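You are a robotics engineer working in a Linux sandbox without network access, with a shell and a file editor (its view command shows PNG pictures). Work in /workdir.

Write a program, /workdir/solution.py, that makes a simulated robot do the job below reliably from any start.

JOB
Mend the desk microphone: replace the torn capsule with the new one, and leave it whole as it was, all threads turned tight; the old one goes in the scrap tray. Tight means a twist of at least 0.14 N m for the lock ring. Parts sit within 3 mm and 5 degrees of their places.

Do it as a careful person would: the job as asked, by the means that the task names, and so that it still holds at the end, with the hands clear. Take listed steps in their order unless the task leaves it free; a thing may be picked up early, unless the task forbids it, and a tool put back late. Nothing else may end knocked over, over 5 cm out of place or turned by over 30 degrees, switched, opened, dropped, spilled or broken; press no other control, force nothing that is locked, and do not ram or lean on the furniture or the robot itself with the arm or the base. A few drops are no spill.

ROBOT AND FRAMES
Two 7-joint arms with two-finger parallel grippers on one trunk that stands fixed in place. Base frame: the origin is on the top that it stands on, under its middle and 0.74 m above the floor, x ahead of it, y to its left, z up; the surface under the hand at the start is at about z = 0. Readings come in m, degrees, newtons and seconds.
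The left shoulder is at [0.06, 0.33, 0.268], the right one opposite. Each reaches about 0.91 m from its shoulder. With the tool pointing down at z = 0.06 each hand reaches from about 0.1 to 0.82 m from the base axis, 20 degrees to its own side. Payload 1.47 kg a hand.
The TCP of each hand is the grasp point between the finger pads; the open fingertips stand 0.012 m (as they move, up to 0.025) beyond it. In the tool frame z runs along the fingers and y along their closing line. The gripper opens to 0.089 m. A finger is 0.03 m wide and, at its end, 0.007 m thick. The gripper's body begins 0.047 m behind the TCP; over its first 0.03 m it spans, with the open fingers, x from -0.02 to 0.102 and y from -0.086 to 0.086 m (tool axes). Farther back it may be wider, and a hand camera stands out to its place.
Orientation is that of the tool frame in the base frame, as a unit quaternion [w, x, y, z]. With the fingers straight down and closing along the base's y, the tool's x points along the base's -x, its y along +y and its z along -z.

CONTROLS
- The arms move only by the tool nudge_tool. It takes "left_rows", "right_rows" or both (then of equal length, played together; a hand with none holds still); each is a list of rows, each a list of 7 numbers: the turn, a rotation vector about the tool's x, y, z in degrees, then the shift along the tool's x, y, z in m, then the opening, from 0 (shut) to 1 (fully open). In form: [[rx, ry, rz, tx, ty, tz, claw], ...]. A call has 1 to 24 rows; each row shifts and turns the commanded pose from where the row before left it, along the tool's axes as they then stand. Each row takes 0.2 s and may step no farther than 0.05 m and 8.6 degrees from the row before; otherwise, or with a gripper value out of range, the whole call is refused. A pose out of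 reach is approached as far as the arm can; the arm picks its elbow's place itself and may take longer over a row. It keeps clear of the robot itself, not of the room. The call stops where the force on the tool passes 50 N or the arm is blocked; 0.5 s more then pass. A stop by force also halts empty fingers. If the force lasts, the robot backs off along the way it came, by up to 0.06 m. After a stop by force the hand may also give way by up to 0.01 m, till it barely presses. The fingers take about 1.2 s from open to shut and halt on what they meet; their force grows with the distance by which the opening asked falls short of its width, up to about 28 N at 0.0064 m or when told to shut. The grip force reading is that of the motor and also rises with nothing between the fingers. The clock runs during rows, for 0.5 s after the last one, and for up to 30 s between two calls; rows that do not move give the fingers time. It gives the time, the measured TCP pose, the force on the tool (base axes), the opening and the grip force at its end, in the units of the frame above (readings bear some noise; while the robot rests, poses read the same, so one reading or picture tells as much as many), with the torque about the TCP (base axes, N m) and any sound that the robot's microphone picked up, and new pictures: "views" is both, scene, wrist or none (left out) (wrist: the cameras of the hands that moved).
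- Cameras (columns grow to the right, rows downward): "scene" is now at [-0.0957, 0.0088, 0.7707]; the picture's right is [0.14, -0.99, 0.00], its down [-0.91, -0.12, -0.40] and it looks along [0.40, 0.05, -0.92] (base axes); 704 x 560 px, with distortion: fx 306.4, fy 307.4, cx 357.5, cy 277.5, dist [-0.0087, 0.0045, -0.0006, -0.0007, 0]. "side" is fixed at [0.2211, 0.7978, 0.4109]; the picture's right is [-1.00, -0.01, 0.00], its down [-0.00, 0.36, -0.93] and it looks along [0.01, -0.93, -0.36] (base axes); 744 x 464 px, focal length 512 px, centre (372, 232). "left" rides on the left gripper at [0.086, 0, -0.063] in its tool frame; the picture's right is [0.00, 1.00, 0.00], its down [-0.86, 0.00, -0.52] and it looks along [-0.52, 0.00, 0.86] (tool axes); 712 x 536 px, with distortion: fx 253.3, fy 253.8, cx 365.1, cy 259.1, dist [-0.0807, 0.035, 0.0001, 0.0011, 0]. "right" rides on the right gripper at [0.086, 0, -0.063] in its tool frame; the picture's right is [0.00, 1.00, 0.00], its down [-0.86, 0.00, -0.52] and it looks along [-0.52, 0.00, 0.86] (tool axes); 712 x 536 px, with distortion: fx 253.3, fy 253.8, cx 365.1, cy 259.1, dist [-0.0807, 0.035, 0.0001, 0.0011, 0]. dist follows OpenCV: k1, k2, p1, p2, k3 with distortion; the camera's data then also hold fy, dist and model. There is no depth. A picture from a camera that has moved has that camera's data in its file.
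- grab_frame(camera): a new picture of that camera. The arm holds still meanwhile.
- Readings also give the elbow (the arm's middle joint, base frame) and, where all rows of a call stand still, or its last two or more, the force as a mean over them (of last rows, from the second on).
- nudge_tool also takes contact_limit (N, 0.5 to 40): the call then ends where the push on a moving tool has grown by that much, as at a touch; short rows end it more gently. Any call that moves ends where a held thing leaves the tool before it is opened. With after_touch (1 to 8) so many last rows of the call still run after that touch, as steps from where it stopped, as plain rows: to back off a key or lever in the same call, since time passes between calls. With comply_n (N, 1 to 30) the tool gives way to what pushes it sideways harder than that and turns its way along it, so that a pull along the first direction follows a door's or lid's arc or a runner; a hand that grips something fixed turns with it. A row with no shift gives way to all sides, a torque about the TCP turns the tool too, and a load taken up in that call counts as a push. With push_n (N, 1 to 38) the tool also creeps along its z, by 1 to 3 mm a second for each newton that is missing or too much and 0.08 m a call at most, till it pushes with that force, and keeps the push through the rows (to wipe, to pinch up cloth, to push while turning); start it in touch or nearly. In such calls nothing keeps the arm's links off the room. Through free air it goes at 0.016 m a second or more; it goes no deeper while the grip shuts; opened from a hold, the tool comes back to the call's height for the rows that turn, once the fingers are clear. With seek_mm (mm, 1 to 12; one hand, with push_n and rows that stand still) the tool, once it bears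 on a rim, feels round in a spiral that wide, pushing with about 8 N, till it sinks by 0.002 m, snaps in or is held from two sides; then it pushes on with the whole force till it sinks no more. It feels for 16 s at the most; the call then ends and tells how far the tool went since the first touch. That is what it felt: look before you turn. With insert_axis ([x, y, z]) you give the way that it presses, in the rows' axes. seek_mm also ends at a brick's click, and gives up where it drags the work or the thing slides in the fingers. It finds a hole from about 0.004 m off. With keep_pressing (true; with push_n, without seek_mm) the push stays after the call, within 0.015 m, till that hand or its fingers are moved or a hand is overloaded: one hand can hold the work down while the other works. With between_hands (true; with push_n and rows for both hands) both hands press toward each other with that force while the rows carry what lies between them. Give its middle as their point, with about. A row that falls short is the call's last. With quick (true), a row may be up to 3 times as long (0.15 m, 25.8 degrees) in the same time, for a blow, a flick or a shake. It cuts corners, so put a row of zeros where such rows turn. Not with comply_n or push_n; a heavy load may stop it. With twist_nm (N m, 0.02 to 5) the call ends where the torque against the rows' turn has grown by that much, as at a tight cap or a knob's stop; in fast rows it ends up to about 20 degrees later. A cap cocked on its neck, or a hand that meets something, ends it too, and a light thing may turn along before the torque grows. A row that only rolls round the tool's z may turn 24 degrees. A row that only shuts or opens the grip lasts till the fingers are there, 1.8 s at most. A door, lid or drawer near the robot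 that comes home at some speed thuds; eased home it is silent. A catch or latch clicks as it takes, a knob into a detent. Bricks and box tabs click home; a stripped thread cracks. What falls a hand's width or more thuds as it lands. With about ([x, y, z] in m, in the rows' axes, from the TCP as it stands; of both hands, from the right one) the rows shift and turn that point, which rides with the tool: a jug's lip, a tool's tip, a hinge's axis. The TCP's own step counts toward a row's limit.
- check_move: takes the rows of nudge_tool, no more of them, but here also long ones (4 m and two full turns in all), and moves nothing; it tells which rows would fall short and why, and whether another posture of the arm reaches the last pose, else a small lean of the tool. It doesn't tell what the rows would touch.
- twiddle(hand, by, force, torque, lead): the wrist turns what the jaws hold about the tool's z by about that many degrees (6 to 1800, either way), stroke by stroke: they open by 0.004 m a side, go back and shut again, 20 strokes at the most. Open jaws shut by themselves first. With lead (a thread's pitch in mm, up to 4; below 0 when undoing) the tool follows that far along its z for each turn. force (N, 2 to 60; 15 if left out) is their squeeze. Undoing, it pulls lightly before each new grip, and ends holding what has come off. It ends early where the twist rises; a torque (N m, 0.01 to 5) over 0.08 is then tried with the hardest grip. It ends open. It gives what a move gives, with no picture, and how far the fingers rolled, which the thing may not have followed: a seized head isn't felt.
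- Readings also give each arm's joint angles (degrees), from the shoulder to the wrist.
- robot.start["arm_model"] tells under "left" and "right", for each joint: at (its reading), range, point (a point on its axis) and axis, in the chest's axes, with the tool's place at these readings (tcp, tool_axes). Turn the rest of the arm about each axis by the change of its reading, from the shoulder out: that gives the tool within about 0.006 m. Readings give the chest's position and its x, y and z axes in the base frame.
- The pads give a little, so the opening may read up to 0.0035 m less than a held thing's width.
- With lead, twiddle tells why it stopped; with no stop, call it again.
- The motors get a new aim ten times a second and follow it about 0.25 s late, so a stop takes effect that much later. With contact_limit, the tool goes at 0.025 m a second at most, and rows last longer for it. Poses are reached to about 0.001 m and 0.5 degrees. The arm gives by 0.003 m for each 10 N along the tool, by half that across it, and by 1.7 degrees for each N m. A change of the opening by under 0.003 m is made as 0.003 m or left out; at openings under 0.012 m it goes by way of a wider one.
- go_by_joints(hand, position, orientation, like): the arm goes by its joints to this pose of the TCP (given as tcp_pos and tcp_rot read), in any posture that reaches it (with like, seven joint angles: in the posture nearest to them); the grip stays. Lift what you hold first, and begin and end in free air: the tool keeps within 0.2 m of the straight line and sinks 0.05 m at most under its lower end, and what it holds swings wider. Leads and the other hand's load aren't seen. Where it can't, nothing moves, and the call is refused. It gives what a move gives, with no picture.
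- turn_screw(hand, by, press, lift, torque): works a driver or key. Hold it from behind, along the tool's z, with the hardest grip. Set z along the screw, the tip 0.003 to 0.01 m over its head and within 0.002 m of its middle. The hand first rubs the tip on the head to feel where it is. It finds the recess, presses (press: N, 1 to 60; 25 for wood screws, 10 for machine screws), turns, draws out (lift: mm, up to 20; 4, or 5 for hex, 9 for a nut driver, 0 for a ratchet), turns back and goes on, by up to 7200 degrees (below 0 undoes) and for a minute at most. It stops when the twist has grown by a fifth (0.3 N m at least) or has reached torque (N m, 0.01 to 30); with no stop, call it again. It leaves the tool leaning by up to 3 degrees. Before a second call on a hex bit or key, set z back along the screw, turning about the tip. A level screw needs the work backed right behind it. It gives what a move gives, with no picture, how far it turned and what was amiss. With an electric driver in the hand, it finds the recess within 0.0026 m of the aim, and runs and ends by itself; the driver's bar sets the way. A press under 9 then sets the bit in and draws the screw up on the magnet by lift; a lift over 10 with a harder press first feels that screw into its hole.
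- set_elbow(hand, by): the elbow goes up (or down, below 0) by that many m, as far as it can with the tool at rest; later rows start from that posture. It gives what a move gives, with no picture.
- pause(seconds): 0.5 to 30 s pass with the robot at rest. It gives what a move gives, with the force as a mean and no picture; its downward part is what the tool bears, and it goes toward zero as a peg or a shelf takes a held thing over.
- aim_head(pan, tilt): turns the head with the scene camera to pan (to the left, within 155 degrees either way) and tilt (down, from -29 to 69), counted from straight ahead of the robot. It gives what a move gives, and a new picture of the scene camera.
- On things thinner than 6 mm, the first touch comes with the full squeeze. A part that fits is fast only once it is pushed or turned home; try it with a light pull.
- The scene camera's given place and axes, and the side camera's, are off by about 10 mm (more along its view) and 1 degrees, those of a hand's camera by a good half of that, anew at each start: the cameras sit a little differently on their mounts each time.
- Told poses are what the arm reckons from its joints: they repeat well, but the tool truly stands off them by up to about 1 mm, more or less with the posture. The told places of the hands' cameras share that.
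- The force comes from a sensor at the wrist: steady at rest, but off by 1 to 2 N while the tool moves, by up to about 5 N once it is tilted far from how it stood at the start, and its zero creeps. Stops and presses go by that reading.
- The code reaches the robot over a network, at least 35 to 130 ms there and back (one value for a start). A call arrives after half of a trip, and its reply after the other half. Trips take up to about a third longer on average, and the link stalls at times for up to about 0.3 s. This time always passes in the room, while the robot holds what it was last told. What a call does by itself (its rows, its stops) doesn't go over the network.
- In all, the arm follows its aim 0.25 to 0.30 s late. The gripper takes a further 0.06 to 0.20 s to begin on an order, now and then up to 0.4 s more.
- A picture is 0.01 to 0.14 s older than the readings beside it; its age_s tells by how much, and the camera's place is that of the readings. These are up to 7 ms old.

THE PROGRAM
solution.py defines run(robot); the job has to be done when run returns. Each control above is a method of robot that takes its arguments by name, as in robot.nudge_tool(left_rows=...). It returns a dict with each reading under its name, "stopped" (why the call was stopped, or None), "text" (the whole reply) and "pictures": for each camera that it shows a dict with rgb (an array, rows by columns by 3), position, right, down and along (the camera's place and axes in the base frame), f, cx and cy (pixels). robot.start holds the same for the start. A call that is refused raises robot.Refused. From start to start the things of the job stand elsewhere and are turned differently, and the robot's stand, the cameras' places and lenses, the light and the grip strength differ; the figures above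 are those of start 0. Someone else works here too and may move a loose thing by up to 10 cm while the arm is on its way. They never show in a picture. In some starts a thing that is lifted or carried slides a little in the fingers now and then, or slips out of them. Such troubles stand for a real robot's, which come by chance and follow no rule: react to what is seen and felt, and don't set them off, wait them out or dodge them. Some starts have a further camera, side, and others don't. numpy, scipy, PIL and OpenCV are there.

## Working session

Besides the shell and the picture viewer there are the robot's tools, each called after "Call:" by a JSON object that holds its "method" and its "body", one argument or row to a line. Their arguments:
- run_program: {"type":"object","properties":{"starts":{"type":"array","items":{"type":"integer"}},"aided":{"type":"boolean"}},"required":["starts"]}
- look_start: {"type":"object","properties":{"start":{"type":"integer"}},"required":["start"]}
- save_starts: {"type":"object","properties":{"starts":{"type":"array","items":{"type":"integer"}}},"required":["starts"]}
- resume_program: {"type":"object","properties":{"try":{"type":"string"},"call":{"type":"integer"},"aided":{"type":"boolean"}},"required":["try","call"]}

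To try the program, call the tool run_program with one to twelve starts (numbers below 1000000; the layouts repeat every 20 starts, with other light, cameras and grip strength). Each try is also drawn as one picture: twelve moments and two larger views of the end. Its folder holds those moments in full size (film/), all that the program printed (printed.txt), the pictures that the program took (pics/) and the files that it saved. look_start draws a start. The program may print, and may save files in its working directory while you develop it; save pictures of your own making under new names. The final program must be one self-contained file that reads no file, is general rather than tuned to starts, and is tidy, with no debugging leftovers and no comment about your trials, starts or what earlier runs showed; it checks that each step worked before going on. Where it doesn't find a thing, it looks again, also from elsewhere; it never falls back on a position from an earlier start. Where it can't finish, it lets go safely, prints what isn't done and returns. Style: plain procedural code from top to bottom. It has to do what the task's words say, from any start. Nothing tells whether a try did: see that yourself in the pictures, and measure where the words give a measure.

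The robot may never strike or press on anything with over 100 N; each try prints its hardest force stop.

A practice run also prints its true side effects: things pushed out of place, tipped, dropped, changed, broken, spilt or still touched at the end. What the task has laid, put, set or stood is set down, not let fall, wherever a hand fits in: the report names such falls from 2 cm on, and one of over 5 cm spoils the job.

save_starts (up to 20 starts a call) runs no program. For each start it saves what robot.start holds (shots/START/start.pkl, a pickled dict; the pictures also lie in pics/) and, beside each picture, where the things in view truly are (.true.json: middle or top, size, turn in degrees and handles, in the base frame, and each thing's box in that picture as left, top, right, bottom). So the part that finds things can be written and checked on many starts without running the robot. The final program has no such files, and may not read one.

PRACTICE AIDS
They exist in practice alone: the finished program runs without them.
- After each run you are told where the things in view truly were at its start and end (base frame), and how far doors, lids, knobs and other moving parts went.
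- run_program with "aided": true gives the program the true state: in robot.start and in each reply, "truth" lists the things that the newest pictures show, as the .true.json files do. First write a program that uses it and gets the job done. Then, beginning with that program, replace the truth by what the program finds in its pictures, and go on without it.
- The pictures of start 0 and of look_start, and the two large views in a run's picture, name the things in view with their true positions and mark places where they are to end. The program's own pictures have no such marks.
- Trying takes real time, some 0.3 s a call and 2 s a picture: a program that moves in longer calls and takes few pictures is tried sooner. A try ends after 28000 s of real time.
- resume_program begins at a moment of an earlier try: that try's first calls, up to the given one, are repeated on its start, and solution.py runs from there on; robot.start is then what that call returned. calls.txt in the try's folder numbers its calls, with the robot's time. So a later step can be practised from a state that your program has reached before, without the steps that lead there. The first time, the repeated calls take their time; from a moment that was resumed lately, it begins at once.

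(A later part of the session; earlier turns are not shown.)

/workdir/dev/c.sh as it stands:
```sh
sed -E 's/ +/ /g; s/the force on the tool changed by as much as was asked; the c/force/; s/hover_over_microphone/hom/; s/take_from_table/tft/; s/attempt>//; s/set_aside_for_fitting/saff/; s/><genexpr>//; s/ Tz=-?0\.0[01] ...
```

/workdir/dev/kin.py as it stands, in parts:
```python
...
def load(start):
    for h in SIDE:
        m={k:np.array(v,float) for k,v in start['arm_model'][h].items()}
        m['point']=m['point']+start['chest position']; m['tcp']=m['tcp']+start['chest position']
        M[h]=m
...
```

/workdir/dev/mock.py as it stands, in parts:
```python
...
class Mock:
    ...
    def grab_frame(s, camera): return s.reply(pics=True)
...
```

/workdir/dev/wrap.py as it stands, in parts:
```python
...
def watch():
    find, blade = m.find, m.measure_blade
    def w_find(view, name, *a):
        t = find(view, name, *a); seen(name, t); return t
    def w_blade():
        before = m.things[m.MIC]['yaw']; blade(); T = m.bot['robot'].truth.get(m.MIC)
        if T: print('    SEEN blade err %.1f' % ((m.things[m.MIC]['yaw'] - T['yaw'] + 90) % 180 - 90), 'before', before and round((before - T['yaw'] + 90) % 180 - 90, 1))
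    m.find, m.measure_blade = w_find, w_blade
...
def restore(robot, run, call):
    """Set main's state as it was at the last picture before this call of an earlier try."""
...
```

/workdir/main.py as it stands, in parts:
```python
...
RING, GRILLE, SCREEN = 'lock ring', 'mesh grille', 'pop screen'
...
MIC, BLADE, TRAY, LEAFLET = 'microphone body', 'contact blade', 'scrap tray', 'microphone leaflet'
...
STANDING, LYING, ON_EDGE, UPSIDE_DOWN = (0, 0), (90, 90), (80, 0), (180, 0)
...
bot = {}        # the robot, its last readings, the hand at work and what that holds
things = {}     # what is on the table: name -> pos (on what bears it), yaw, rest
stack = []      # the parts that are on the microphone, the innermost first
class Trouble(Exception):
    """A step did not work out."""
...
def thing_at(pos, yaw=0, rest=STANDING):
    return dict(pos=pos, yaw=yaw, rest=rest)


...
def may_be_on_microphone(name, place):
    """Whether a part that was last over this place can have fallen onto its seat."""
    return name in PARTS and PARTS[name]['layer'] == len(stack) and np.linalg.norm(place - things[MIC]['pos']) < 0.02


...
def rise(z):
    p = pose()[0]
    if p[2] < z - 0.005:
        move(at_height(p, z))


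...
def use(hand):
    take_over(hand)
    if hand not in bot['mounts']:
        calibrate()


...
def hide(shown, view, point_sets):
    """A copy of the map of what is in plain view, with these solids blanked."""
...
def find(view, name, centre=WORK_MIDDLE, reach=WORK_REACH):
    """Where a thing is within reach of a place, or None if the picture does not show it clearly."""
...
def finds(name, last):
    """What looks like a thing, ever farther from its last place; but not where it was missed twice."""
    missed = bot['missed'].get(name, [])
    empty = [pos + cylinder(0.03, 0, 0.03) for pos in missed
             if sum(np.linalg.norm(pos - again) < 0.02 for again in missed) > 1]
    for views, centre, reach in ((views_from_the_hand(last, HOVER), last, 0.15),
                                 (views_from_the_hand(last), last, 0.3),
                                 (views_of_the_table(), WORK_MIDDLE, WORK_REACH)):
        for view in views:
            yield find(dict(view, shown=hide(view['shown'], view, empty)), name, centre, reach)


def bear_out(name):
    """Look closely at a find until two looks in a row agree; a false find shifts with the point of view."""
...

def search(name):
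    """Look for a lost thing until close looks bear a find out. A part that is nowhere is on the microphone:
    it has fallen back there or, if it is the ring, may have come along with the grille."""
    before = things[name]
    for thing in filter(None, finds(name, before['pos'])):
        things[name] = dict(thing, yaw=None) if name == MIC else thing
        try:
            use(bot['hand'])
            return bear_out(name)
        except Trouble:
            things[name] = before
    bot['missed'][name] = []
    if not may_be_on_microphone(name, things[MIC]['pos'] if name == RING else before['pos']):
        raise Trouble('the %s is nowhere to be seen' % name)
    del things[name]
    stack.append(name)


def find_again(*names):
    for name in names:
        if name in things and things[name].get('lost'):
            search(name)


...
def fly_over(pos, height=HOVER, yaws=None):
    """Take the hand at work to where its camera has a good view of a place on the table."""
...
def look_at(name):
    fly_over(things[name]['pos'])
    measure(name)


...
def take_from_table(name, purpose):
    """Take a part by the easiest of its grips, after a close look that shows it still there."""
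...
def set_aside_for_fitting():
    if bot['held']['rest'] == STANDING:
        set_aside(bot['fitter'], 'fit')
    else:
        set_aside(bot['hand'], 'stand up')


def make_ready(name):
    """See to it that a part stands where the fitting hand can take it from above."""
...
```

Call:
{"method": "run_program", "body": {
  "starts": [288,308,201,202,203,205,209,211,213,215,216,217],
  "aided": true
}}

```text
start 288: the program ran to its end; ended at 648 s after 385 calls; force stops 0; side effects: none; picture: runs/049_start288/film.png
truly, at the start (base frame, m): microphone body middle [0.074, 0.164, 0.053], turned -137.0 degrees; mesh grille middle [0.074, 0.164, 0.119], turned -137.0 degrees; new capsule middle [0.136, -0.003, 0.007], turned -58.0 degrees; lock ring middle [0.074, 0.164, 0.085], turned -137.0 degrees; scrap tray top [0.225, 0.43, 0.003], turned -90.0 degrees; microphone leaflet middle [0.471, 0.047, 0.133], turned -99.0 degrees; scrap tray middle [0.225, 0.43, 0.013], turned -90.0 degrees
truly, at the end (base frame, m): microphone body middle [0.072, 0.161, 0.053], turned -135.0 degrees; pop screen middle [0.073, 0.161, 0.117], turned 178.0 degrees; mesh grille middle [0.072, 0.161, 0.119], turned -86.0 degrees; new capsule middle [0.072, 0.161, 0.117], turned 45.0 degrees; lock ring middle [0.072, 0.161, 0.085], turned -125.0 degrees; torn capsule middle [0.224, 0.429, 0.023], turned -149.0 degrees; scrap tray top [0.225, 0.43, 0.003], turned -90.0 degrees
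Could not put the pop screen back yet: the fingers did not close on the pop screen.
The microphone is mended.
END calls 385 clock 648 cpu 27

start 308: the program ran to its end; ended at 652 s after 380 calls; force stops 0; side effects: none; picture: runs/049_start308/film.png
truly, at the start (base frame, m): microphone body middle [0.074, 0.164, 0.053], turned -137.0 degrees; mesh grille middle [0.074, 0.164, 0.119], turned -137.0 degrees; new capsule middle [0.136, -0.003, 0.007], turned -58.0 degrees; lock ring middle [0.074, 0.164, 0.085], turned -137.0 degrees; scrap tray top [0.225, 0.43, 0.003], turned -90.0 degrees; microphone leaflet middle [0.471, 0.047, 0.133], turned -99.0 degrees; scrap tray middle [0.225, 0.43, 0.013], turned -90.0 degrees; silica gel box middle [0.295, 0.77, 0.03], turned -99.0 degrees
truly, at the end (base frame, m): microphone body middle [0.073, 0.163, 0.053], turned -136.0 degrees; pop screen middle [0.073, 0.163, 0.117], turned -138.0 degrees; mesh grille middle [0.073, 0.162, 0.119], turned -138.0 degrees; new capsule middle [0.073, 0.163, 0.117], turned 45.0 degrees; lock ring middle [0.073, 0.163, 0.085], turned -93.0 degrees; torn capsule middle [0.222, 0.43, 0.023], turned -149.0 degrees; scrap tray top [0.225, 0.43, 0.003], turned -90.0 degrees
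The microphone is mended.
END calls 380 clock 652 cpu 26

start 201: the program ran to its end; ended at 488 s after 278 calls; force stops 0; side effects: none; picture: runs/049_start201/film.png
truly, at the start (base frame, m): microphone body middle [0.241, 0.013, 0.053], turned -142.0 degrees; mesh grille middle [0.241, 0.013, 0.119], turned -142.0 degrees; new capsule middle [0.179, -0.162, 0.007], turned -166.0 degrees; lock ring middle [0.241, 0.013, 0.085], turned -142.0 degrees; scrap tray top [0.225, 0.28, 0.003], turned -90.0 degrees; microphone leaflet middle [0.449, 0.048, 0.133], turned -89.0 degrees; scrap tray middle [0.225, 0.28, 0.013], turned -90.0 degrees
truly, at the end (base frame, m): microphone body middle [0.24, 0.012, 0.053], turned -140.0 degrees; mesh grille middle [0.24, 0.012, 0.119], turned -141.0 degrees; new capsule middle [0.24, 0.012, 0.117], turned 39.0 degrees; lock ring middle [0.24, 0.012, 0.085], turned -105.0 degrees; torn capsule middle [0.226, 0.277, 0.023], turned -105.0 degrees; scrap tray top [0.225, 0.281, 0.003], turned -90.0 degrees
The microphone is mended.
END calls 278 clock 488 cpu 22

start 202: the program ran to its end; ended at 493 s after 282 calls; force stops 0; side effects: none; picture: runs/049_start202/film.png
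truly, at the start (base frame, m): microphone body middle [0.182, -0.002, 0.053], turned -118.0 degrees; mesh grille middle [0.182, -0.002, 0.119], turned -118.0 degrees; new capsule middle [0.234, -0.296, 0.007], turned 43.0 degrees; lock ring middle [0.182, -0.002, 0.085], turned -118.0 degrees; scrap tray top [0.275, 0.23, 0.003], turned -90.0 degrees; microphone leaflet middle [0.55, 0.061, 0.133], turned -93.0 degrees; scrap tray middle [0.275, 0.23, 0.013], turned -90.0 degrees
truly, at the end (base frame, m): microphone body middle [0.178, -0.003, 0.053], turned -114.0 degrees; mesh grille middle [0.178, -0.003, 0.119], turned -120.0 degrees; new capsule middle [0.178, -0.003, 0.117], turned 67.0 degrees; lock ring middle [0.178, -0.003, 0.085], turned 157.0 degrees; torn capsule middle [0.275, 0.23, 0.023], turned -111.0 degrees; scrap tray top [0.275, 0.231, 0.003], turned -90.0 degrees
MISSEEN new capsule err 1.4 5.8 yaw -87.0  score 0.73 truth [0.234, -0.296, 0.007] tilt 92
Could not screw the lock ring tight yet: the fingers did not close on the lock ring.
The microphone is mended.
END calls 282 clock 493 cpu 20

start 203: the program ran to its end; ended at 483 s after 272 calls; force stops 0; side effects: none; picture: runs/049_start203/film.png
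truly, at the start (base frame, m): microphone body middle [0.167, -0.06, 0.053], turned -146.0 degrees; mesh grille middle [0.167, -0.06, 0.119], turned -146.0 degrees; new capsule middle [0.195, -0.207, 0.007], turned -33.0 degrees; lock ring middle [0.167, -0.06, 0.085], turned -146.0 degrees; scrap tray top [0.225, 0.33, 0.003], turned -90.0 degrees; microphone leaflet middle [0.449, 0.037, 0.133], turned -89.0 degrees; lint free wipes box middle [0.295, -0.53, 0.03], turned -81.0 degrees; scrap tray middle [0.225, 0.33, 0.013], turned -90.0 degrees
truly, at the end (base frame, m): microphone body middle [0.165, -0.064, 0.053], turned -146.0 degrees; mesh grille middle [0.165, -0.064, 0.119], turned -152.0 degrees; new capsule middle [0.165, -0.064, 0.117], turned 34.0 degrees; lock ring middle [0.165, -0.064, 0.085], turned -114.0 degrees; torn capsule middle [0.225, 0.329, 0.023], turned -104.0 degrees; scrap tray top [0.225, 0.331, 0.003], turned -90.0 degrees
MISSEEN torn capsule err -5.1 -6.4 yaw -5.4 on edge score 0.44 truth [0.225, 0.329, 0.023] tilt 0
The microphone is mended.
END calls 272 clock 483 cpu 22

start 205: the program ran to its end; ended at 737 s after 413 calls; force stops 0; side effects: none; picture: runs/049_start205/film.png
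truly, at the start (base frame, m): microphone body middle [0.293, 0.086, 0.053], turned -120.0 degrees; mesh grille middle [0.293, 0.086, 0.119], turned -120.0 degrees; new capsule middle [0.166, -0.251, 0.007], turned -134.0 degrees; lock ring middle [0.293, 0.086, 0.085], turned -120.0 degrees; scrap tray top [0.225, 0.33, 0.003], turned -90.0 degrees; microphone leaflet middle [0.509, 0.105, 0.133], turned -90.0 degrees; scrap tray middle [0.225, 0.33, 0.013], turned -90.0 degrees
truly, at the end (base frame, m): microphone body middle [0.293, 0.086, 0.053], turned -120.0 degrees; mesh grille middle [0.171, 0.0, 0.033], turned -109.0 degrees; new capsule middle [0.351, -0.239, 0.019], turned -73.0 degrees; lock ring middle [0.291, -0.059, 0.008], turned -101.0 degrees; torn capsule middle [0.293, 0.086, 0.117], turned -120.0 degrees; scrap tray top [0.225, 0.33, 0.003], turned -90.0 degrees
UNSEEN pop screen None truth None
Could not take off the pop screen yet: the pop screen is not on the microphone.
Not done: take off the pop screen; pull off the torn capsule; put the torn capsule in the scrap tray; fit the new capsule; put the pop screen back; pu
END calls 413 clock 736 cpu 43

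start 209: the program ran to its end; ended at 463 s after 269 calls; force stops 0; side effects: none; picture: runs/049_start209/film.png
truly, at the start (base frame, m): microphone body middle [0.214, -0.026, 0.053], turned -153.0 degrees; mesh grille middle [0.214, -0.026, 0.119], turned -153.0 degrees; new capsule middle [0.263, -0.236, 0.007], turned 148.0 degrees; lock ring middle [0.214, -0.026, 0.085], turned -153.0 degrees; scrap tray top [0.275, 0.18, 0.003], turned -90.0 degrees; microphone leaflet middle [0.552, -0.218, 0.133], turned -87.0 degrees; scrap tray middle [0.275, 0.18, 0.013], turned -90.0 degrees
truly, at the end (base frame, m): microphone body middle [0.211, -0.029, 0.053], turned -150.0 degrees; mesh grille middle [0.211, -0.028, 0.119], turned -151.0 degrees; new capsule middle [0.211, -0.029, 0.117], turned -151.0 degrees; lock ring middle [0.211, -0.029, 0.085], turned -116.0 degrees; torn capsule middle [0.275, 0.179, 0.023], turned -113.0 degrees; scrap tray top [0.275, 0.181, 0.003], turned -90.0 degrees
The microphone is mended.
END calls 269 clock 464 cpu 21

start 211: the program ran to its end; ended at 529 s after 305 calls; force stops 0; side effects: none; picture: runs/049_start211/film.png
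truly, at the start (base frame, m): microphone body middle [0.361, -0.015, 0.053], turned -106.0 degrees; mesh grille middle [0.361, -0.015, 0.119], turned -106.0 degrees; new capsule middle [0.162, -0.083, 0.007], turned 33.0 degrees; lock ring middle [0.361, -0.015, 0.085], turned -106.0 degrees; scrap tray top [0.162, 0.051, 0.003], turned 18.0 degrees; microphone leaflet middle [0.591, 0.048, 0.133], turned -94.0 degrees; scrap tray middle [0.162, 0.051, 0.013], turned 18.0 degrees
truly, at the end (base frame, m): microphone body middle [0.361, -0.016, 0.053], turned -106.0 degrees; mesh grille middle [0.361, -0.016, 0.119], turned -101.0 degrees; new capsule middle [0.361, -0.016, 0.117], turned -106.0 degrees; lock ring middle [0.361, -0.016, 0.085], turned -73.0 degrees; torn capsule middle [0.164, 0.049, 0.023], turned -106.0 degrees; scrap tray top [0.162, 0.051, 0.003], turned 18.0 degrees
Could not stand the new capsule up yet: the fingers did not close on the new capsule.
Could not take off the grille yet: the mesh grille slipped out of the fingers.
The microphone is mended.
END calls 305 clock 529 cpu 23

start 213: the program ran to its end; ended at 457 s after 267 calls; force stops 0; side effects: none; picture: runs/049_start213/film.png
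truly, at the start (base frame, m): microphone body middle [0.165, -0.071, 0.053], turned -100.0 degrees; mesh grille middle [0.165, -0.071, 0.119], turned -100.0 degrees; new capsule middle [0.289, -0.315, 0.007], turned -130.0 degrees; lock ring middle [0.165, -0.071, 0.085], turned -100.0 degrees; scrap tray top [0.275, 0.18, 0.003], turned -90.0 degrees; microphone leaflet middle [0.537, -0.161, 0.133], turned -78.0 degrees; scrap tray middle [0.275, 0.18, 0.013], turned -90.0 degrees; lint free wipes box middle [0.345, -0.68, 0.03], turned -81.0 degrees
truly, at the end (base frame, m): microphone body middle [0.165, -0.073, 0.053], turned -103.0 degrees; mesh grille middle [0.165, -0.074, 0.119], turned -101.0 degrees; new capsule middle [0.165, -0.073, 0.117], turned -103.0 degrees; lock ring middle [0.165, -0.073, 0.085], turned -64.0 degrees; torn capsule middle [0.277, 0.178, 0.023], turned -113.0 degrees; scrap tray top [0.276, 0.181, 0.003], turned -90.0 degrees
MISSEEN new capsule err -1.8 41.0 yaw -87.9  score 0.79 truth [0.289, -0.315, 0.007] tilt 92
The microphone is mended.
END calls 267 clock 457 cpu 20

start 215: the program ran to its end; ended at 463 s after 278 calls; force stops 0; side effects: none; picture: runs/049_start215/film.png
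truly, at the start (base frame, m): microphone body middle [0.241, -0.019, 0.053], turned -143.0 degrees; mesh grille middle [0.241, -0.019, 0.119], turned -143.0 degrees; new capsule middle [0.12, -0.21, 0.007], turned -144.0 degrees; lock ring middle [0.241, -0.019, 0.085], turned -143.0 degrees; scrap tray top [0.225, 0.23, 0.003], turned -90.0 degrees; microphone leaflet middle [0.506, 0.084, 0.133], turned -90.0 degrees; scrap tray middle [0.225, 0.23, 0.013], turned -90.0 degrees
truly, at the end (base frame, m): microphone body middle [0.24, -0.022, 0.053], turned -140.0 degrees; mesh grille middle [0.24, -0.021, 0.119], turned -149.0 degrees; new capsule middle [0.24, -0.022, 0.117], turned 40.0 degrees; lock ring middle [0.24, -0.022, 0.085], turned -102.0 degrees; torn capsule middle [0.227, 0.228, 0.023], turned -107.0 degrees; scrap tray top [0.225, 0.231, 0.003], turned -90.0 degrees
The microphone is mended.
END calls 278 clock 463 cpu 20

start 216: the program ran to its end; ended at 515 s after 315 calls; force stops 0; side effects: none; picture: runs/049_start216/film.png
truly, at the start (base frame, m): microphone body middle [0.211, -0.118, 0.053], turned -13.0 degrees; mesh grille middle [0.211, -0.118, 0.119], turned -13.0 degrees; new capsule middle [0.253, -0.245, 0.007], turned -19.0 degrees; lock ring middle [0.211, -0.118, 0.085], turned -13.0 degrees; scrap tray top [0.225, 0.23, 0.003], turned -90.0 degrees; microphone leaflet middle [0.469, 0.056, 0.133], turned -83.0 degrees; lint free wipes box middle [0.295, -0.63, 0.03], turned -81.0 degrees; scrap tray middle [0.225, 0.23, 0.013], turned -90.0 degrees
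truly, at the end (base frame, m): microphone body middle [0.209, -0.119, 0.053], turned -11.0 degrees; mesh grille middle [0.209, -0.119, 0.119], turned -13.0 degrees; new capsule middle [0.209, -0.119, 0.117], turned 167.0 degrees; lock ring middle [0.209, -0.119, 0.085], turned 13.0 degrees; torn capsule middle [0.226, 0.227, 0.023], turned 74.0 degrees; scrap tray top [0.225, 0.231, 0.003], turned -90.0 degrees
Could not screw the lock ring tight yet: the lock ring is not where it was.
Could not screw the lock ring tight yet: the lock ring is not where it was.
The microphone is mended.
END calls 315 clock 515 cpu 24

start 217: the program ran to its end; ended at 959 s after 529 calls; force stops 0; side effects: none; picture: runs/049_start217/film.png
truly, at the start (base frame, m): microphone body middle [0.316, -0.034, 0.053], turned -40.0 degrees; mesh grille middle [0.316, -0.034, 0.119], turned -40.0 degrees; new capsule middle [0.17, 0.085, 0.007], turned 118.0 degrees; lock ring middle [0.316, -0.034, 0.085], turned -40.0 degrees; scrap tray top [0.275, 0.23, 0.003], turned -90.0 degrees; microphone leaflet middle [0.61, 0.028, 0.133], turned -90.0 degrees; scrap tray middle [0.275, 0.23, 0.013], turned -90.0 degrees
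truly, at the end (base frame, m): microphone body middle [0.315, -0.037, 0.053], turned -43.0 degrees; mesh grille middle [0.325, -0.176, 0.033], turned -57.0 degrees; new capsule middle [0.315, -0.037, 0.117], turned 139.0 degrees; lock ring middle [0.38, 0.09, 0.008], turned -8.0 degrees; torn capsule middle [0.276, 0.231, 0.023], turned 69.0 degrees; scrap tray top [0.276, 0.231, 0.003], turned -90.0 degrees
UNSEEN pop screen None truth None
Could not put the grille back yet: the pop screen is not on the microphone.
Not done: put the grille back; screw the lock ring tight.
END calls 529 clock 959 cpu 50
```

```bash
cd /workdir; n=$(grep -n "Could not" runs/049_start205/log.txt | head -1 | cut -d: -f1); grep -n "Could not" runs/049_start205/log.txt | cut -c1-120; sed -n "$((n-32)),$((n+8))p" runs/049_start205/log.txt | bash dev/c.sh 170
```

```text
121:Could not take off the pop screen yet: the pop screen is not on the microphone.
169:Could not take off the pop screen yet: the pop screen is not on the microphone.
218:Could not take off the pop screen yet: the pop screen is not on the microphone.
267:Could not take off the pop screen yet: the pop screen is not on the microphone.
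316:Could not take off the pop screen yet: the pop screen is not on the microphone.
365:Could not take off the pop screen yet: the pop screen is not on the microphone.
414:Could not take off the pop screen yet: the pop screen is not on the microphone.
92 [153] r take_off>unscrew>turn_ring>roll p=[0.2925 0.0857 0.1089] y=-29 op=0.0565 
93 [155] r remove>take_off>unscrew>ring_holds p=[0.2926 0.0858 0.1134] y=-29 op=0.0565 
94 [160] r remove>take_off>move contact_limit=10 p=[0.2928 0.085 0.2404] y=-29 op=0.0565 
95 [162] r set_aside>put_down>travel>swing p=[0.3037 0.0181 0.2108] y=-80 op=0.0565 
96 [164] r set_aside>put_down>travel>swing p=[ 0.2897 -0.06 0.0897] y=-130 op=0.0565 
97 [165] r saff>set_aside>put_down>move p=[ 0.2902 -0.0606 0.0657] y=-130 op=0.0565 
98 [167] r saff>set_aside>put_down>move contact_limit=2 p=[ 0.2905 -0.0598 0.0281] y=-130 F=[-0.5, -0.4, 1.1] Tz=-0.03 op=0.0565 STOP force 
99 [169] r saff>set_aside>put_down>jaws p=[ 0.2904 -0.0597 0.028 ] y=-130 op=0.0806 
100 [170] r set_aside>put_down>rise>move p=[ 0.2902 -0.0592 0.0817] y=-130 op=0.0806 
101 [171] r remove>take_off>reach_for>jaws p=[ 0.2903 -0.0591 0.0815] y=-130 Tz=-0.02 op=0.0637 
102 [173] r reach_for>hom>travel>swing p=[0.3016 0.0188 0.1952] y=-125 op=0.0637 
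103 [174] r reach_for>hom>travel>swing p=[0.2919 0.0864 0.2148] y=-119 op=0.0637 
 SEEN microphone body err -1.9 0.4 yaw 0.0 score 0.31 truth [0.293, 0.086, 0.053] tilt 0
105 [175] r remove>take_off>reach_for>move p=[0.2919 0.0857 0.1752] y=-119 op=0.0637 
106 [178] r remove>take_off>reach_for>move contact_limit=4 p=[0.2909 0.086 0.1298] y=-119 op=0.0637 
107 [180] r take_off>close_on_microphone>close_on>jaws p=[0.2911 0.0861 0.1299] y=-119 F=[2.1, 0.1, 0.4] op=0.0439 
108 [185] r remove>take_off>move contact_limit=10 p=[0.2903 0.0867 0.24 ] y=-119 op=0.0439 
109 [186] r set_aside>put_down>travel>swing p=[ 0.1892 -0.0376 0.25 ] y=-114 op=0.0439 
110 [188] r set_aside>put_down>travel>swing p=[0.1698 0.0006 0.1044] y=-108 op=0.0439 
111 [188] r saff>set_aside>put_down>move p=[0.1702 0.0002 0.0783] y=-109 op=0.0439 
112 [191] r saff>set_aside>put_down>move contact_limit=2 p=[ 0.1704 -0.0006 0.0436] y=-109 op=0.0439 STOP force 
113 [192] r saff>set_aside>put_down>jaws p=[ 0.1704 -0.0005 0.0436] y=-109 op=0.068 
114 [194] r set_aside>put_down>rise>move p=[ 0.1702 -0.0005 0.131 ] y=-109 op=0.068 
115 [195] r remove>take_off>reach_for>jaws p=[ 0.1703 -0.0003 0.1308] y=-109 op=0.0569 
116 [198] r reach_for>hom>travel>swing p=[0.2904 0.0864 0.215 ] y=-119 op=0.0569 
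 SEEN microphone body err -2.2 0.6 yaw 0.0 score 0.31 truth [0.293, 0.086, 0.053] tilt 0
118 [200] r remove>take_off>reach_for>move p=[0.2912 0.0863 0.1748] y=-119 op=0.0569 
119 [202] r remove>take_off>reach_for>move contact_limit=4 p=[0.2911 0.0863 0.1282] y=-119 op=0.0569 
120 [204] r take_off>close_on_microphone>close_on>jaws p=[0.2918 0.086 0.1283] y=-119 F=[2.0, -0.8, 0.2] Tz=-0.09 op=0.014 
121 [206] r take_off>close_on_microphone>close_on>jaws p=[0.2909 0.0866 0.1284] y=-119 op=0.0569 
122 [207] r take_off>close_on_microphone>rise>move p=[0.291 0.0864 0.2146] y=-119 op=0.0569 
 SEEN microphone body err -2.0 0.7 yaw 0.0 score 0.31 truth [0.293, 0.086, 0.053] tilt 0
Could not take off the pop screen yet: the pop screen is not on the microphone.
124 [208] r draw_back>jaws p=[0.2909 0.0865 0.2149] y=-119 op=0.0767 
125 [209] r draw_back>rise>move p=[0.2906 0.0865 0.2403] y=-119 op=0.0767 
126 [210] r views_from_the_hand>fly_over>travel>swing p=[0.2908 0.0866 0.2146] y=-119 op=0.0767 
UNSEEN pop screen None truth None
128 [214] r views_from_the_hand>fly_over>travel>swing p=[0.2912 0.0863 0.2146] y=1 op=0.0767 
UNSEEN pop screen None truth None
130 [219] r views_from_the_hand>fly_over>travel>swing p=[0.2914 0.0864 0.2147] y=121 op=0.0767 
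UNSEEN pop screen None truth None
```

```bash
cd /workdir && n=$(grep -n "Could not" runs/049_start217/log.txt | head -1 | cut -d: -f1); grep -n "Could not" runs/049_start217/log.txt | cut -c1-120; sed -n "$((n-16)),$((n+36))p" runs/049_start217/log.txt | bash dev/c.sh 170
```

```text
27:Could not stand the new capsule up yet: the fingers did not close on the new capsule.
235:Could not put the grille back yet: the mesh grille does not go onto its seat.
260:Could not put the grille back yet: the pop screen is not on the microphone.
315:Could not put the grille back yet: the pop screen is not on the microphone.
370:Could not put the grille back yet: the pop screen is not on the microphone.
425:Could not put the grille back yet: the pop screen is not on the microphone.
480:Could not put the grille back yet: the pop screen is not on the microphone.
535:Could not put the grille back yet: the pop screen is not on the microphone.
8 [18] r calibrate>fly_over>travel>swing p=[ 0.3268 -0.0142 0.2996] y=110 op=0.089 
10 [20] r calibrate>fly_over>travel>swing p=[ 0.3152 -0.0385 0.2149] y=110 op=0.089 
12 [24] r calibrate>fly_over>travel>swing p=[ 0.3154 -0.0388 0.2148] y=-130 op=0.089 
14 [25] r calibrate>fly_over>travel>swing p=[ 0.3155 -0.0385 0.3005] y=-130 op=0.089 
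16 [29] r calibrate>fly_over>travel>swing p=[ 0.3158 -0.0392 0.2994] y=-10 op=0.089 
18 [31] r calibrate>fly_over>travel>swing p=[ 0.3153 -0.0389 0.2144] y=-10 op=0.089 
20 [34] r look_at>fly_over>travel>swing p=[0.174 0.0818 0.2154] y=-106 op=0.089 
 SEEN new capsule err -0.4 -0.1 yaw -0.5 lying score 0.65 truth [0.17, 0.085, 0.007] tilt 92
22 [37] r prepare>make_ready>tft>jaws p=[0.1741 0.0816 0.2153] y=-106 op=0.0477 
23 [40] r make_ready>tft>travel>swing p=[0.1739 0.0874 0.0928] y=28 op=0.0477 
 SEEN new capsule err 0.2 0.7 yaw 0.1 lying score 0.60 truth [0.17, 0.085, 0.007] tilt 92
25 [43] r make_ready>tft>travel>swing p=[0.1849 0.0936 0.0981] y=28 Tz=0.09 op=0.0477 
26 [44] r prepare>make_ready>tft>move p=[0.1842 0.0927 0.0553] y=28 op=0.0477 
27 [46] r prepare>make_ready>tft>move contact_limit=4 p=[0.1852 0.0935 0.0282] y=28 Tz=0.06 op=0.0477 
28 [48] r make_ready>tft>close_on>jaws p=[0.1854 0.0934 0.0285] y=28 Tz=0.08 op=0.0 
29 [49] r make_ready>tft>close_on>jaws p=[0.1854 0.0933 0.0284] y=28 Tz=0.06 op=0.0477 
Could not stand the new capsule up yet: the fingers did not close on the new capsule.
30 [50] r draw_back>jaws p=[0.1854 0.0934 0.0284] y=28 Tz=0.06 op=0.0675 
31 [52] r draw_back>rise>move p=[0.185 0.0936 0.24 ] y=28 Tz=0.1 op=0.0675 
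32 [56] r views_from_the_hand>fly_over>travel>swing p=[0.1741 0.0882 0.2148] y=-105 Tz=0.02 op=0.0675 
 SEEN new capsule err -0.6 -0.6 yaw -0.7 lying score 0.64 truth [0.186, 0.184, 0.007] tilt 92
34 [58] r bear_out>fly_over>travel>swing p=[0.1899 0.1845 0.215 ] y=-104 op=0.0675 
 SEEN new capsule err -1.2 -0.1 yaw -0.4 lying score 0.64 truth [0.186, 0.184, 0.007] tilt 92
36 [60] r look_at>fly_over>travel>swing p=[0.1899 0.1845 0.2152] y=-104 op=0.0675 
 SEEN new capsule err -1.1 -0.3 yaw -0.7 lying score 0.65 truth [0.186, 0.184, 0.007] tilt 92
38 [63] r prepare>make_ready>tft>jaws p=[0.1899 0.1845 0.2152] y=-104 op=0.0477 
39 [65] r make_ready>tft>travel>swing p=[0.1668 0.0911 0.1535] y=-46 op=0.0477 
40 [67] r make_ready>tft>travel>swing p=[0.1895 0.1846 0.0923] y=11 op=0.0477 
 SEEN new capsule err -0.4 0.5 yaw -0.8 lying score 0.56 truth [0.186, 0.184, 0.007] tilt 92
42 [69] r make_ready>tft>travel>swing p=[0.187 0.1845 0.1004] y=11 Tz=0.02 op=0.0477 
43 [70] r prepare>make_ready>tft>move p=[0.1875 0.1847 0.0573] y=11 Tz=0.04 op=0.0477 
44 [72] r prepare>make_ready>tft>move contact_limit=4 p=[0.1874 0.1853 0.0309] y=11 Tz=0.06 op=0.0477 
45 [73] r make_ready>tft>close_on>jaws p=[0.1875 0.1852 0.0309] y=11 Tz=0.06 op=0.0282 
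46 [74] r prepare>make_ready>tft>move p=[0.187 0.1849 0.0802] y=11 Tz=0.03 op=0.0282 
47 [76] r set_aside>put_down>travel>swing p=[0.1666 0.0899 0.0908] y=-5 Tz=0.02 op=0.0282 
48 [77] r saff>set_aside>put_down>move p=[0.1676 0.0913 0.0664] y=-5 Tz=0.03 op=0.0282 
49 [79] r saff>set_aside>put_down>move contact_limit=2 p=[0.1667 0.0906 0.0309] y=-5 Tz=0.03 op=0.0282 STOP force 
50 [81] r saff>set_aside>put_down>jaws p=[0.1667 0.0907 0.0309] y=-5 Tz=0.03 op=0.0528 
51 [82] r set_aside>put_down>rise>move p=[0.167 0.0895 0.1035] y=-5 Tz=0.06 op=0.0528 
52 [85] r look_at>fly_over>travel>swing p=[0.17 0.0896 0.2151] y=-105 op=0.0528 
 SEEN new capsule err -1.2 -0.6 yaw 0.8 lying score 0.68 truth [0.165, 0.091, 0.007] tilt 92
54 [87] r prepare>make_ready>tft>jaws p=[0.1701 0.0897 0.2152] y=-105 op=0.0477 
55 [90] r make_ready>tft>travel>swing p=[0.1688 0.0905 0.0928] y=-2 op=0.0477 
 SEEN new capsule err -0.8 -0.1 yaw -0.1 lying score 0.57 truth [0.165, 0.091, 0.007] tilt 92
57 [92] r make_ready>tft>travel>swing p=[0.1803 0.0903 0.0984] y=-3 Tz=0.07 op=0.0477 
58 [94] r prepare>make_ready>tft>move p=[0.1815 0.0897 0.0552] y=-3 Tz=0.08 op=0.0477 
59 [96] r prepare>make_ready>tft>move contact_limit=4 p=[0.1811 0.0901 0.0286] y=-3 Tz=0.1 op=0.0477 
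60 [97] r make_ready>tft>close_on>jaws p=[0.1811 0.09 0.0287] y=-3 F=[-0.3, 1.0, 0.0] Tz=0.11 op=0.0282 
61 [98] r prepare>make_ready>tft>move p=[0.1804 0.0897 0.0773] y=-3 Tz=0.09 op=0.0282 
62 [100] r set_aside>put_down>travel>swing p=[0.1866 0.0237 0.099 ] y=-8 Tz=0.04 op=0.0282 
63 [102] r set_aside>put_down>travel>swing p=[0.1774 0.0937 0.0961] y=-9 Tz=-0.02 op=0.0282 
64 [103] r saff>set_aside>put_down>move p=[0.1775 0.0934 0.0707] y=-8 Tz=-0.02 op=0.0282 
65 [105] r saff>set_aside>put_down>move contact_limit=2 p=[0.1787 0.0935 0.0357] y=-9 Tz=-0.02 op=0.0282 STOP force 
```

```bash
cd /workdir && sed -n "196,260p" runs/049_start217/log.txt | bash dev/c.sh 170 | grep -v "swing"; python3 - <<'EOF'
import sys; sys.path.insert(0,'/workdir/dev'); import data, cv2, numpy as np
out=[]
for run in ('runs/049_start205','runs/049_start217','runs/049_start213'):
    D=data.load(run); k=0
    for d in D:
        T=d['T']
        if d['cam']!='scene' and 'mesh grille' in T and T['mesh grille']['centre'][2]<.05 and not d['held']:
            p=np.array(d['reply'][d['cam']+'_tcp_pos']); c=np.array(T['mesh grille']['centre'])
            pic=d['pic']; A=np.array([pic[a] for a in ('right','down','along')]); s=A@(c-pic['position']); u=(s[:2]/s[2]*pic['f']+[pic['cx'],pic['cy']]).astype(int)
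            if s[2]<.33 and 60<u[0]<650 and 60<u[1]<330 and k<3 and (run.endswith('213') or d['call']>(110 if run.endswith('205') else 235)):
                k+=1; out.append(cv2.resize(pic['rgb'][u[1]-55:u[1]+55,u[0]-55:u[0]+55,::-1],None,fx=3,fy=3,interpolation=cv2.INTER_CUBIC)); print(run,d['call'],[ (n,t['centre']) for n,t in T.items() if 'screen' in n])
while len(out)%3: out.append(out[-1]*0)
cv2.imwrite('my/nest.png',np.vstack([np.hstack(out[i:i+3]) for i in range(0,len(out),3)]))
EOF
```

```text
196 [335] r fit>rise>move p=[ 0.3133 -0.0374 0.2137] y=-41 op=0.0 
197 [337] r fit>tft>jaws p=[ 0.3133 -0.0374 0.2137] y=-41 op=0.0573 
 SEEN pop screen err -1.8 -0.4 yaw 0.0 score 0.50 truth [0.411, -0.149, 0.025] tilt 0
201 [343] r fit>tft>move p=[ 0.4093 -0.1494 0.0865] y=-153 op=0.0573 
202 [346] r fit>tft>move contact_limit=4 p=[ 0.4094 -0.1491 0.0358] y=-152 op=0.0573 
203 [347] r fit>tft>close_on>jaws p=[ 0.4099 -0.149 0.0361] y=-152 op=0.0371 
204 [348] r fit>tft>move p=[ 0.4084 -0.1498 0.0858] y=-152 op=0.0371 
 SEEN microphone body err -1.4 -0.3 yaw 0.0 score 0.30 truth [0.315, -0.037, 0.053] tilt 0
 HELD pop screen centre in tool [ 1.2 0.1 10.9] tilt 0 yaw-hand 91
208 [353] r fit>put_on>move p=[ 0.3143 -0.0368 0.235 ] y=-131 op=0.0371 
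209 [358] r fit>put_on>move contact_limit=2 p=[ 0.3137 -0.0369 0.1327] y=-131 op=0.0371 STOP force 
210 [366] r fit>put_on>feel_way_in push_n=7 seek_mm=4 p=[ 0.315 -0.0384 0.1282] y=-131 op=0.0371 STOP it sank and bears again, or is held from two sides; the comm 
211 [368] r fit>put_on>jaws p=[ 0.315 -0.0384 0.1282] y=-131 op=0.0573 
212 [369] r fit>is_seated>move p=[ 0.3134 -0.0369 0.1866] y=-131 op=0.0573 
213 [370] r fit>is_seated>jaws p=[ 0.3135 -0.0368 0.1863] y=-131 op=0.0 
214 [373] r fit>is_seated>move contact_limit=2 p=[ 0.3137 -0.0375 0.1663] y=-131 op=0.0 STOP force 
215 [374] r fit>rise>move p=[ 0.3137 -0.0374 0.2155] y=-131 op=0.0 
216 [376] r fit>tft>jaws p=[ 0.3138 -0.0373 0.215 ] y=-131 op=0.0637 
 SEEN mesh grille err -2.4 0.0 yaw 0.0 score 0.35 truth [0.32, -0.18, 0.033] tilt 0
220 [380] r fit>tft>move p=[ 0.3171 -0.1809 0.11 ] y=-150 op=0.0637 
221 [383] r fit>tft>move contact_limit=4 p=[ 0.3175 -0.18 0.043 ] y=-150 op=0.0637 
222 [385] r fit>tft>close_on>jaws p=[ 0.3179 -0.1798 0.0434] y=-150 op=0.0442 
223 [386] r fit>tft>move p=[ 0.3172 -0.1798 0.0944] y=-150 F=[0.2, 0.5, -1.1] op=0.0442 
 SEEN microphone body err -1.4 -0.2 yaw 0.0 score 0.29 truth [0.315, -0.037, 0.053] tilt 0
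 HELD mesh grille centre in tool [ 2. 0.4 10.2] tilt 0 yaw-hand 91
227 [392] r fit>put_on>move p=[ 0.3137 -0.0365 0.2352] y=-131 op=0.0442 
228 [395] r fit>put_on>move contact_limit=2 p=[ 0.3141 -0.0367 0.1803] y=-131 op=0.0442 STOP force 
229 [400] r fit>put_on>feel_way_in push_n=7 seek_mm=4 p=[ 0.3139 -0.0355 0.1631] y=-131 op=0.0442 STOP it sank and bears again, or is held from two sides; the comm 
230 [417] r fit>put_on>feel_way_in push_n=7 seek_mm=4 p=[ 0.3161 -0.0371 0.1607] y=-132 F=[-0.4, -0.1, 7.2] op=0.0442 
231 [434] r fit>put_on>feel_way_in push_n=7 seek_mm=4 p=[ 0.3132 -0.0397 0.1606] y=-132 F=[3.0, 9.6, 5.1] Tz=-0.05 op=0.0442 
232 [436] r fit>put_on>feel_way_in push_n=1 comply_n=1 p=[ 0.3116 -0.0406 0.1575] y=-132 op=0.0442 
Could not put the grille back yet: the mesh grille does not go onto its seat.
233 [437] r draw_back>rise>move p=[ 0.3116 -0.0414 0.2401] y=-132 op=0.0442 
236 [441] r draw_back>set_aside>put_down>move p=[ 0.3201 -0.1792 0.0786] y=-150 op=0.0442 
237 [442] r draw_back>set_aside>put_down>move contact_limit=2 p=[ 0.3206 -0.1802 0.0648] y=-150 op=0.0442 STOP force 
238 [443] r draw_back>set_aside>put_down>move contact_limit=4 p=[ 0.3204 -0.1798 0.0646] y=-150 op=0.0442 STOP force 
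239 [445] r draw_back>set_aside>put_down>jaws p=[ 0.3204 -0.1798 0.0645] y=-150 op=0.0678 
240 [446] r set_aside>put_down>rise>move p=[ 0.3196 -0.1802 0.1312] y=-150 op=0.0678 
 SEEN microphone body err -1.5 -0.4 yaw 0.0 score 0.30 truth [0.315, -0.037, 0.053] tilt 0
244 [451] r fit>fit>is_seated>move p=[ 0.3136 -0.0369 0.1861] y=-131 op=0.0678 
245 [453] r fit>fit>is_seated>jaws p=[ 0.3135 -0.037 0.1859] y=-131 op=0.0 
246 [455] r fit>fit>is_seated>move contact_limit=2 p=[ 0.3134 -0.0367 0.1612] y=-131 op=0.0 
247 [457] r fit>take_off>reach_for>jaws p=[ 0.3134 -0.0367 0.161 ] y=-131 op=0.057 
248 [458] r hom>travel>rise>move p=[ 0.3136 -0.037 0.2148] y=-131 op=0.057 
 SEEN microphone body err -1.4 -0.2 yaw 0.0 score 0.30 truth [0.315, -0.037, 0.053] tilt 0
251 [461] r fit>take_off>reach_for>move p=[ 0.314 -0.0377 0.1755] y=-131 op=0.057 
252 [463] r fit>take_off>reach_for>move contact_limit=4 p=[ 0.3125 -0.0371 0.1274] y=-131 op=0.057 
253 [465] r take_off>close_on_microphone>close_on>jaws p=[ 0.3139 -0.0379 0.1278] y=-131 F=[2.0, -1.3, 0.0] op=0.0275 
254 [466] r take_off>close_on_microphone>close_on>jaws p=[ 0.3128 -0.0367 0.1276] y=-131 op=0.0573 
255 [468] r take_off>close_on_microphone>rise>move p=[ 0.3132 -0.0375 0.2153] y=-131 op=0.0573 
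 SEEN microphone body err -1.4 -0.2 yaw 0.0 score 0.30 truth [0.315, -0.037, 0.053] tilt 0
Could not put the grille back yet: the pop screen is not on the microphone.
runs/049_start205 117 []
runs/049_start205 123 []
runs/049_start205 127 []
runs/049_start217 243 []
runs/049_start217 250 []
runs/049_start217 256 []
runs/049_start213 120 [('pop screen', [0.165, -0.071, 0.117])]
runs/049_start213 133 [('pop screen', [0.17, 0.059, 0.025])]
runs/049_start213 135 [('pop screen', [0.17, 0.059, 0.025])]
```

View /workdir/my/nest.png

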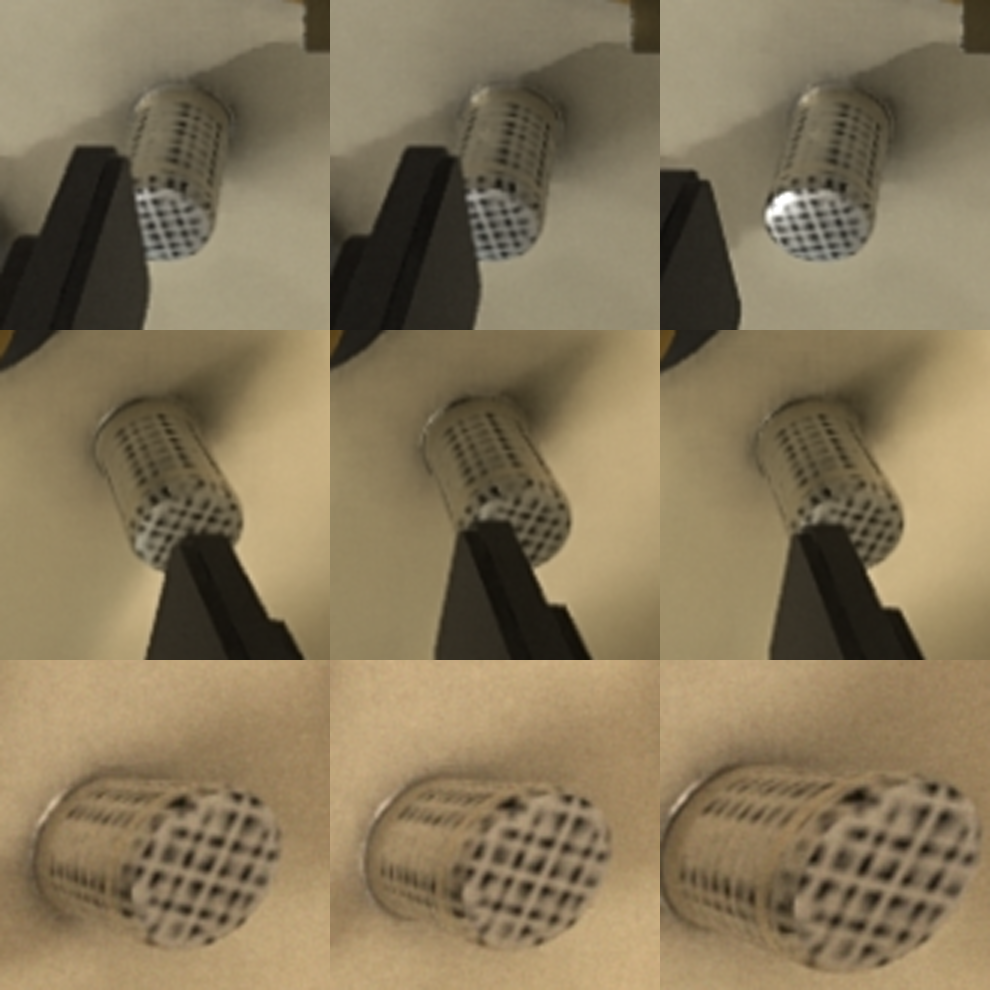

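```bash
cd /workdir && python3 - <<'EOF'
s = open('main.py').read()
def rep(a, b):
    global s
    assert s.count(a) == 1, (s.count(a), a)
    s = s.replace(a, b)
a, b = s.index('def search(name):'), s.index('def find_again')
s = s[:a] + '''def under_the_grille():
    """The pop screen can come along inside the grille; so the grille is moved, and its place is the find."""
    if GRILLE in things and things[GRILLE]['rest'] == STANDING:
        find_again(GRILLE)
        make_ready(GRILLE)
        use(bot['fitter'])
        place = things[GRILLE]['pos']
        take_from_table(GRILLE, 'fit')
        rise(0.14)
        things[SCREEN] = thing_at(place)
        set_aside_for_fitting()
        yield thing_at(place)


def search(name):
    """Look for a lost thing until close looks bear a find out. A part that is nowhere is on the microphone:
    it has fallen back there or, if it is the ring, may have come along with the grille."""
    before = things[name]
    for thing in filter(None, finds(name, before['pos'])):
        things[name] = dict(thing, yaw=None) if name == MIC else thing
        try:
            use(bot['hand'])
            return bear_out(name)
        except Trouble:
            things[name] = before
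    bot['missed'][name] = []
    if not may_be_on_microphone(name, things[MIC]['pos'] if name == RING else before['pos']):
        raise Trouble('the %s is nowhere to be seen' % name)
    del things[name]
    stack.append(name)


''' + s[b:]
rep('''            yield find(dict(view, shown=hide(view['shown'], view, empty)), name, centre, reach)
''', '''            yield find(dict(view, shown=hide(view['shown'], view, empty)), name, centre, reach)
    if name == SCREEN:
        yield from under_the_grille()
''')
open('main.py', 'w').write(s)
EOF
cat > solution.py <<'EOF'
import sys; sys.path.insert(0,'/workdir/dev'); import wrap, numpy as np
m = wrap.m; wrap.watch()
def run(robot):
    import contextlib
    out = sys.stdout
    run, call = ('049_start205', 127) if robot.start['clock'] < 300 else ('049_start217', 256)
    with open('log.txt', 'w', buffering=1) as f, contextlib.redirect_stdout(f):
        P = wrap.restore(robot, run, call)
        def T(): return [(t['name'], t.get('centre'), t.get('tilt')) for t in P.grab_frame(camera=m.bot['hand'])['truth'] if t['name'] in m.PARTS]
        print(T(), file=out)
        m.things.pop(m.SCREEN, None)
        m.look_at(m.GRILLE)
        for t in m.under_the_grille():
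            m.fly_over(t['pos']); print(T(), file=out)
EOF
```

```text
(no output)
```

Call:
{"method": "resume_program", "body": {
  "try": "049_start205",
  "call": 127,
  "aided": true
}}

```text
start 205: the program ran to its end; ended at 232 s after 18 calls; force stops 0; side effects: none; picture: runs/050_start205/film.png
truly, at the start (base frame, m): microphone body middle [0.293, 0.086, 0.053], turned -120.0 degrees; mesh grille middle [0.293, 0.086, 0.119], turned -120.0 degrees; new capsule middle [0.166, -0.251, 0.007], turned -134.0 degrees; lock ring middle [0.293, 0.086, 0.085], turned -120.0 degrees; scrap tray top [0.225, 0.33, 0.003], turned -90.0 degrees; microphone leaflet middle [0.509, 0.105, 0.133], turned -90.0 degrees; scrap tray middle [0.225, 0.33, 0.013], turned -90.0 degrees
truly, at the end (base frame, m): microphone body middle [0.293, 0.086, 0.053], turned -120.0 degrees; pop screen middle [0.17, 0.0, 0.025], turned -109.0 degrees; mesh grille middle [0.141, 0.089, 0.033], turned -101.0 degrees; new capsule middle [0.351, -0.239, 0.019], turned -73.0 degrees; lock ring middle [0.291, -0.059, 0.008], turned -101.0 degrees; torn capsule middle [0.293, 0.086, 0.117], turned -120.0 degrees; scrap tray top [0.225, 0.33, 0.003], turned -90.0 degrees; microphone leaflet middle [0.509, 0.105, 0.133], turned -90.0 degrees; scrap tray middle [0.225, 0.33, 0.013], turned -90.0 degrees
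[('mesh grille', [0.171, 0.0, 0.033], 0), ('new capsule', [0.351, -0.239, 0.019], 0), ('lock ring', [0.291, -0.059, 0.008], 0), ('torn capsule', [0.293, 0.086, 0.117], 0)]
[('pop screen', [0.17, 0.0, 0.025], 0), ('mesh grille', [0.141, 0.089, 0.033], 0), ('new capsule', [0.351, -0.239, 0.019], 0), ('lock ring', [0.291, -0.059, 0.008], 0), ('torn capsule', [0.293, 0.086, 0.117], 0)]
```

```bash
cd /workdir; for n in 'mesh grille' 'pop screen'; do python3 dev/ringstat.py 41 "$n" | python3 -c "
import sys,re,numpy as np
R=[]
for l in sys.stdin:
    a=[np.array(x.replace(',',' ').split(),float) for x in re.findall(r'\[(.*?)\]',l)]
    if abs(a[0][0])<5: R.append([*a[0][:2],*a[2],a[3][0]>145,len(a[3])>2])
R=np.array(R); print('$n',len(R),'held x,y / off x,y / top contact / several seeks: mean',R.mean(0).round(2),'sd',R.std(0).round(2),'corr',np.corrcoef(R[:,0],R[:,2])[0,1].round(2))
"; done; grep -h "take_off>close_on_microphone>close_on>jaws.*op=0.04[34]" runs/04[1-9]*/log.txt | python3 -c "
import sys,re,numpy as np
F=np.array([np.hypot(*eval(re.search(r'F=(\[.*?\])',l).group(1))[:2]) for l in sys.stdin]); print(len(F),np.percentile(F,[25,50,75,90,100]).round(1))"
```

```text
mesh grille 61 held x,y / off x,y / top contact / several seeks: mean [ 0.03 -0.04 -0.05  0.17  0.38  0.11] sd [1.59 0.41 1.53 1.01 0.48 0.32] corr 0.71
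pop screen 62 held x,y / off x,y / top contact / several seeks: mean [ 0.15 -0.04  0.11  0.06  0.18  0.  ] sd [1.28 0.44 1.01 0.92 0.38 0.  ] corr 0.48
65 [0.3 0.4 1.9 2.7 5. ]
```

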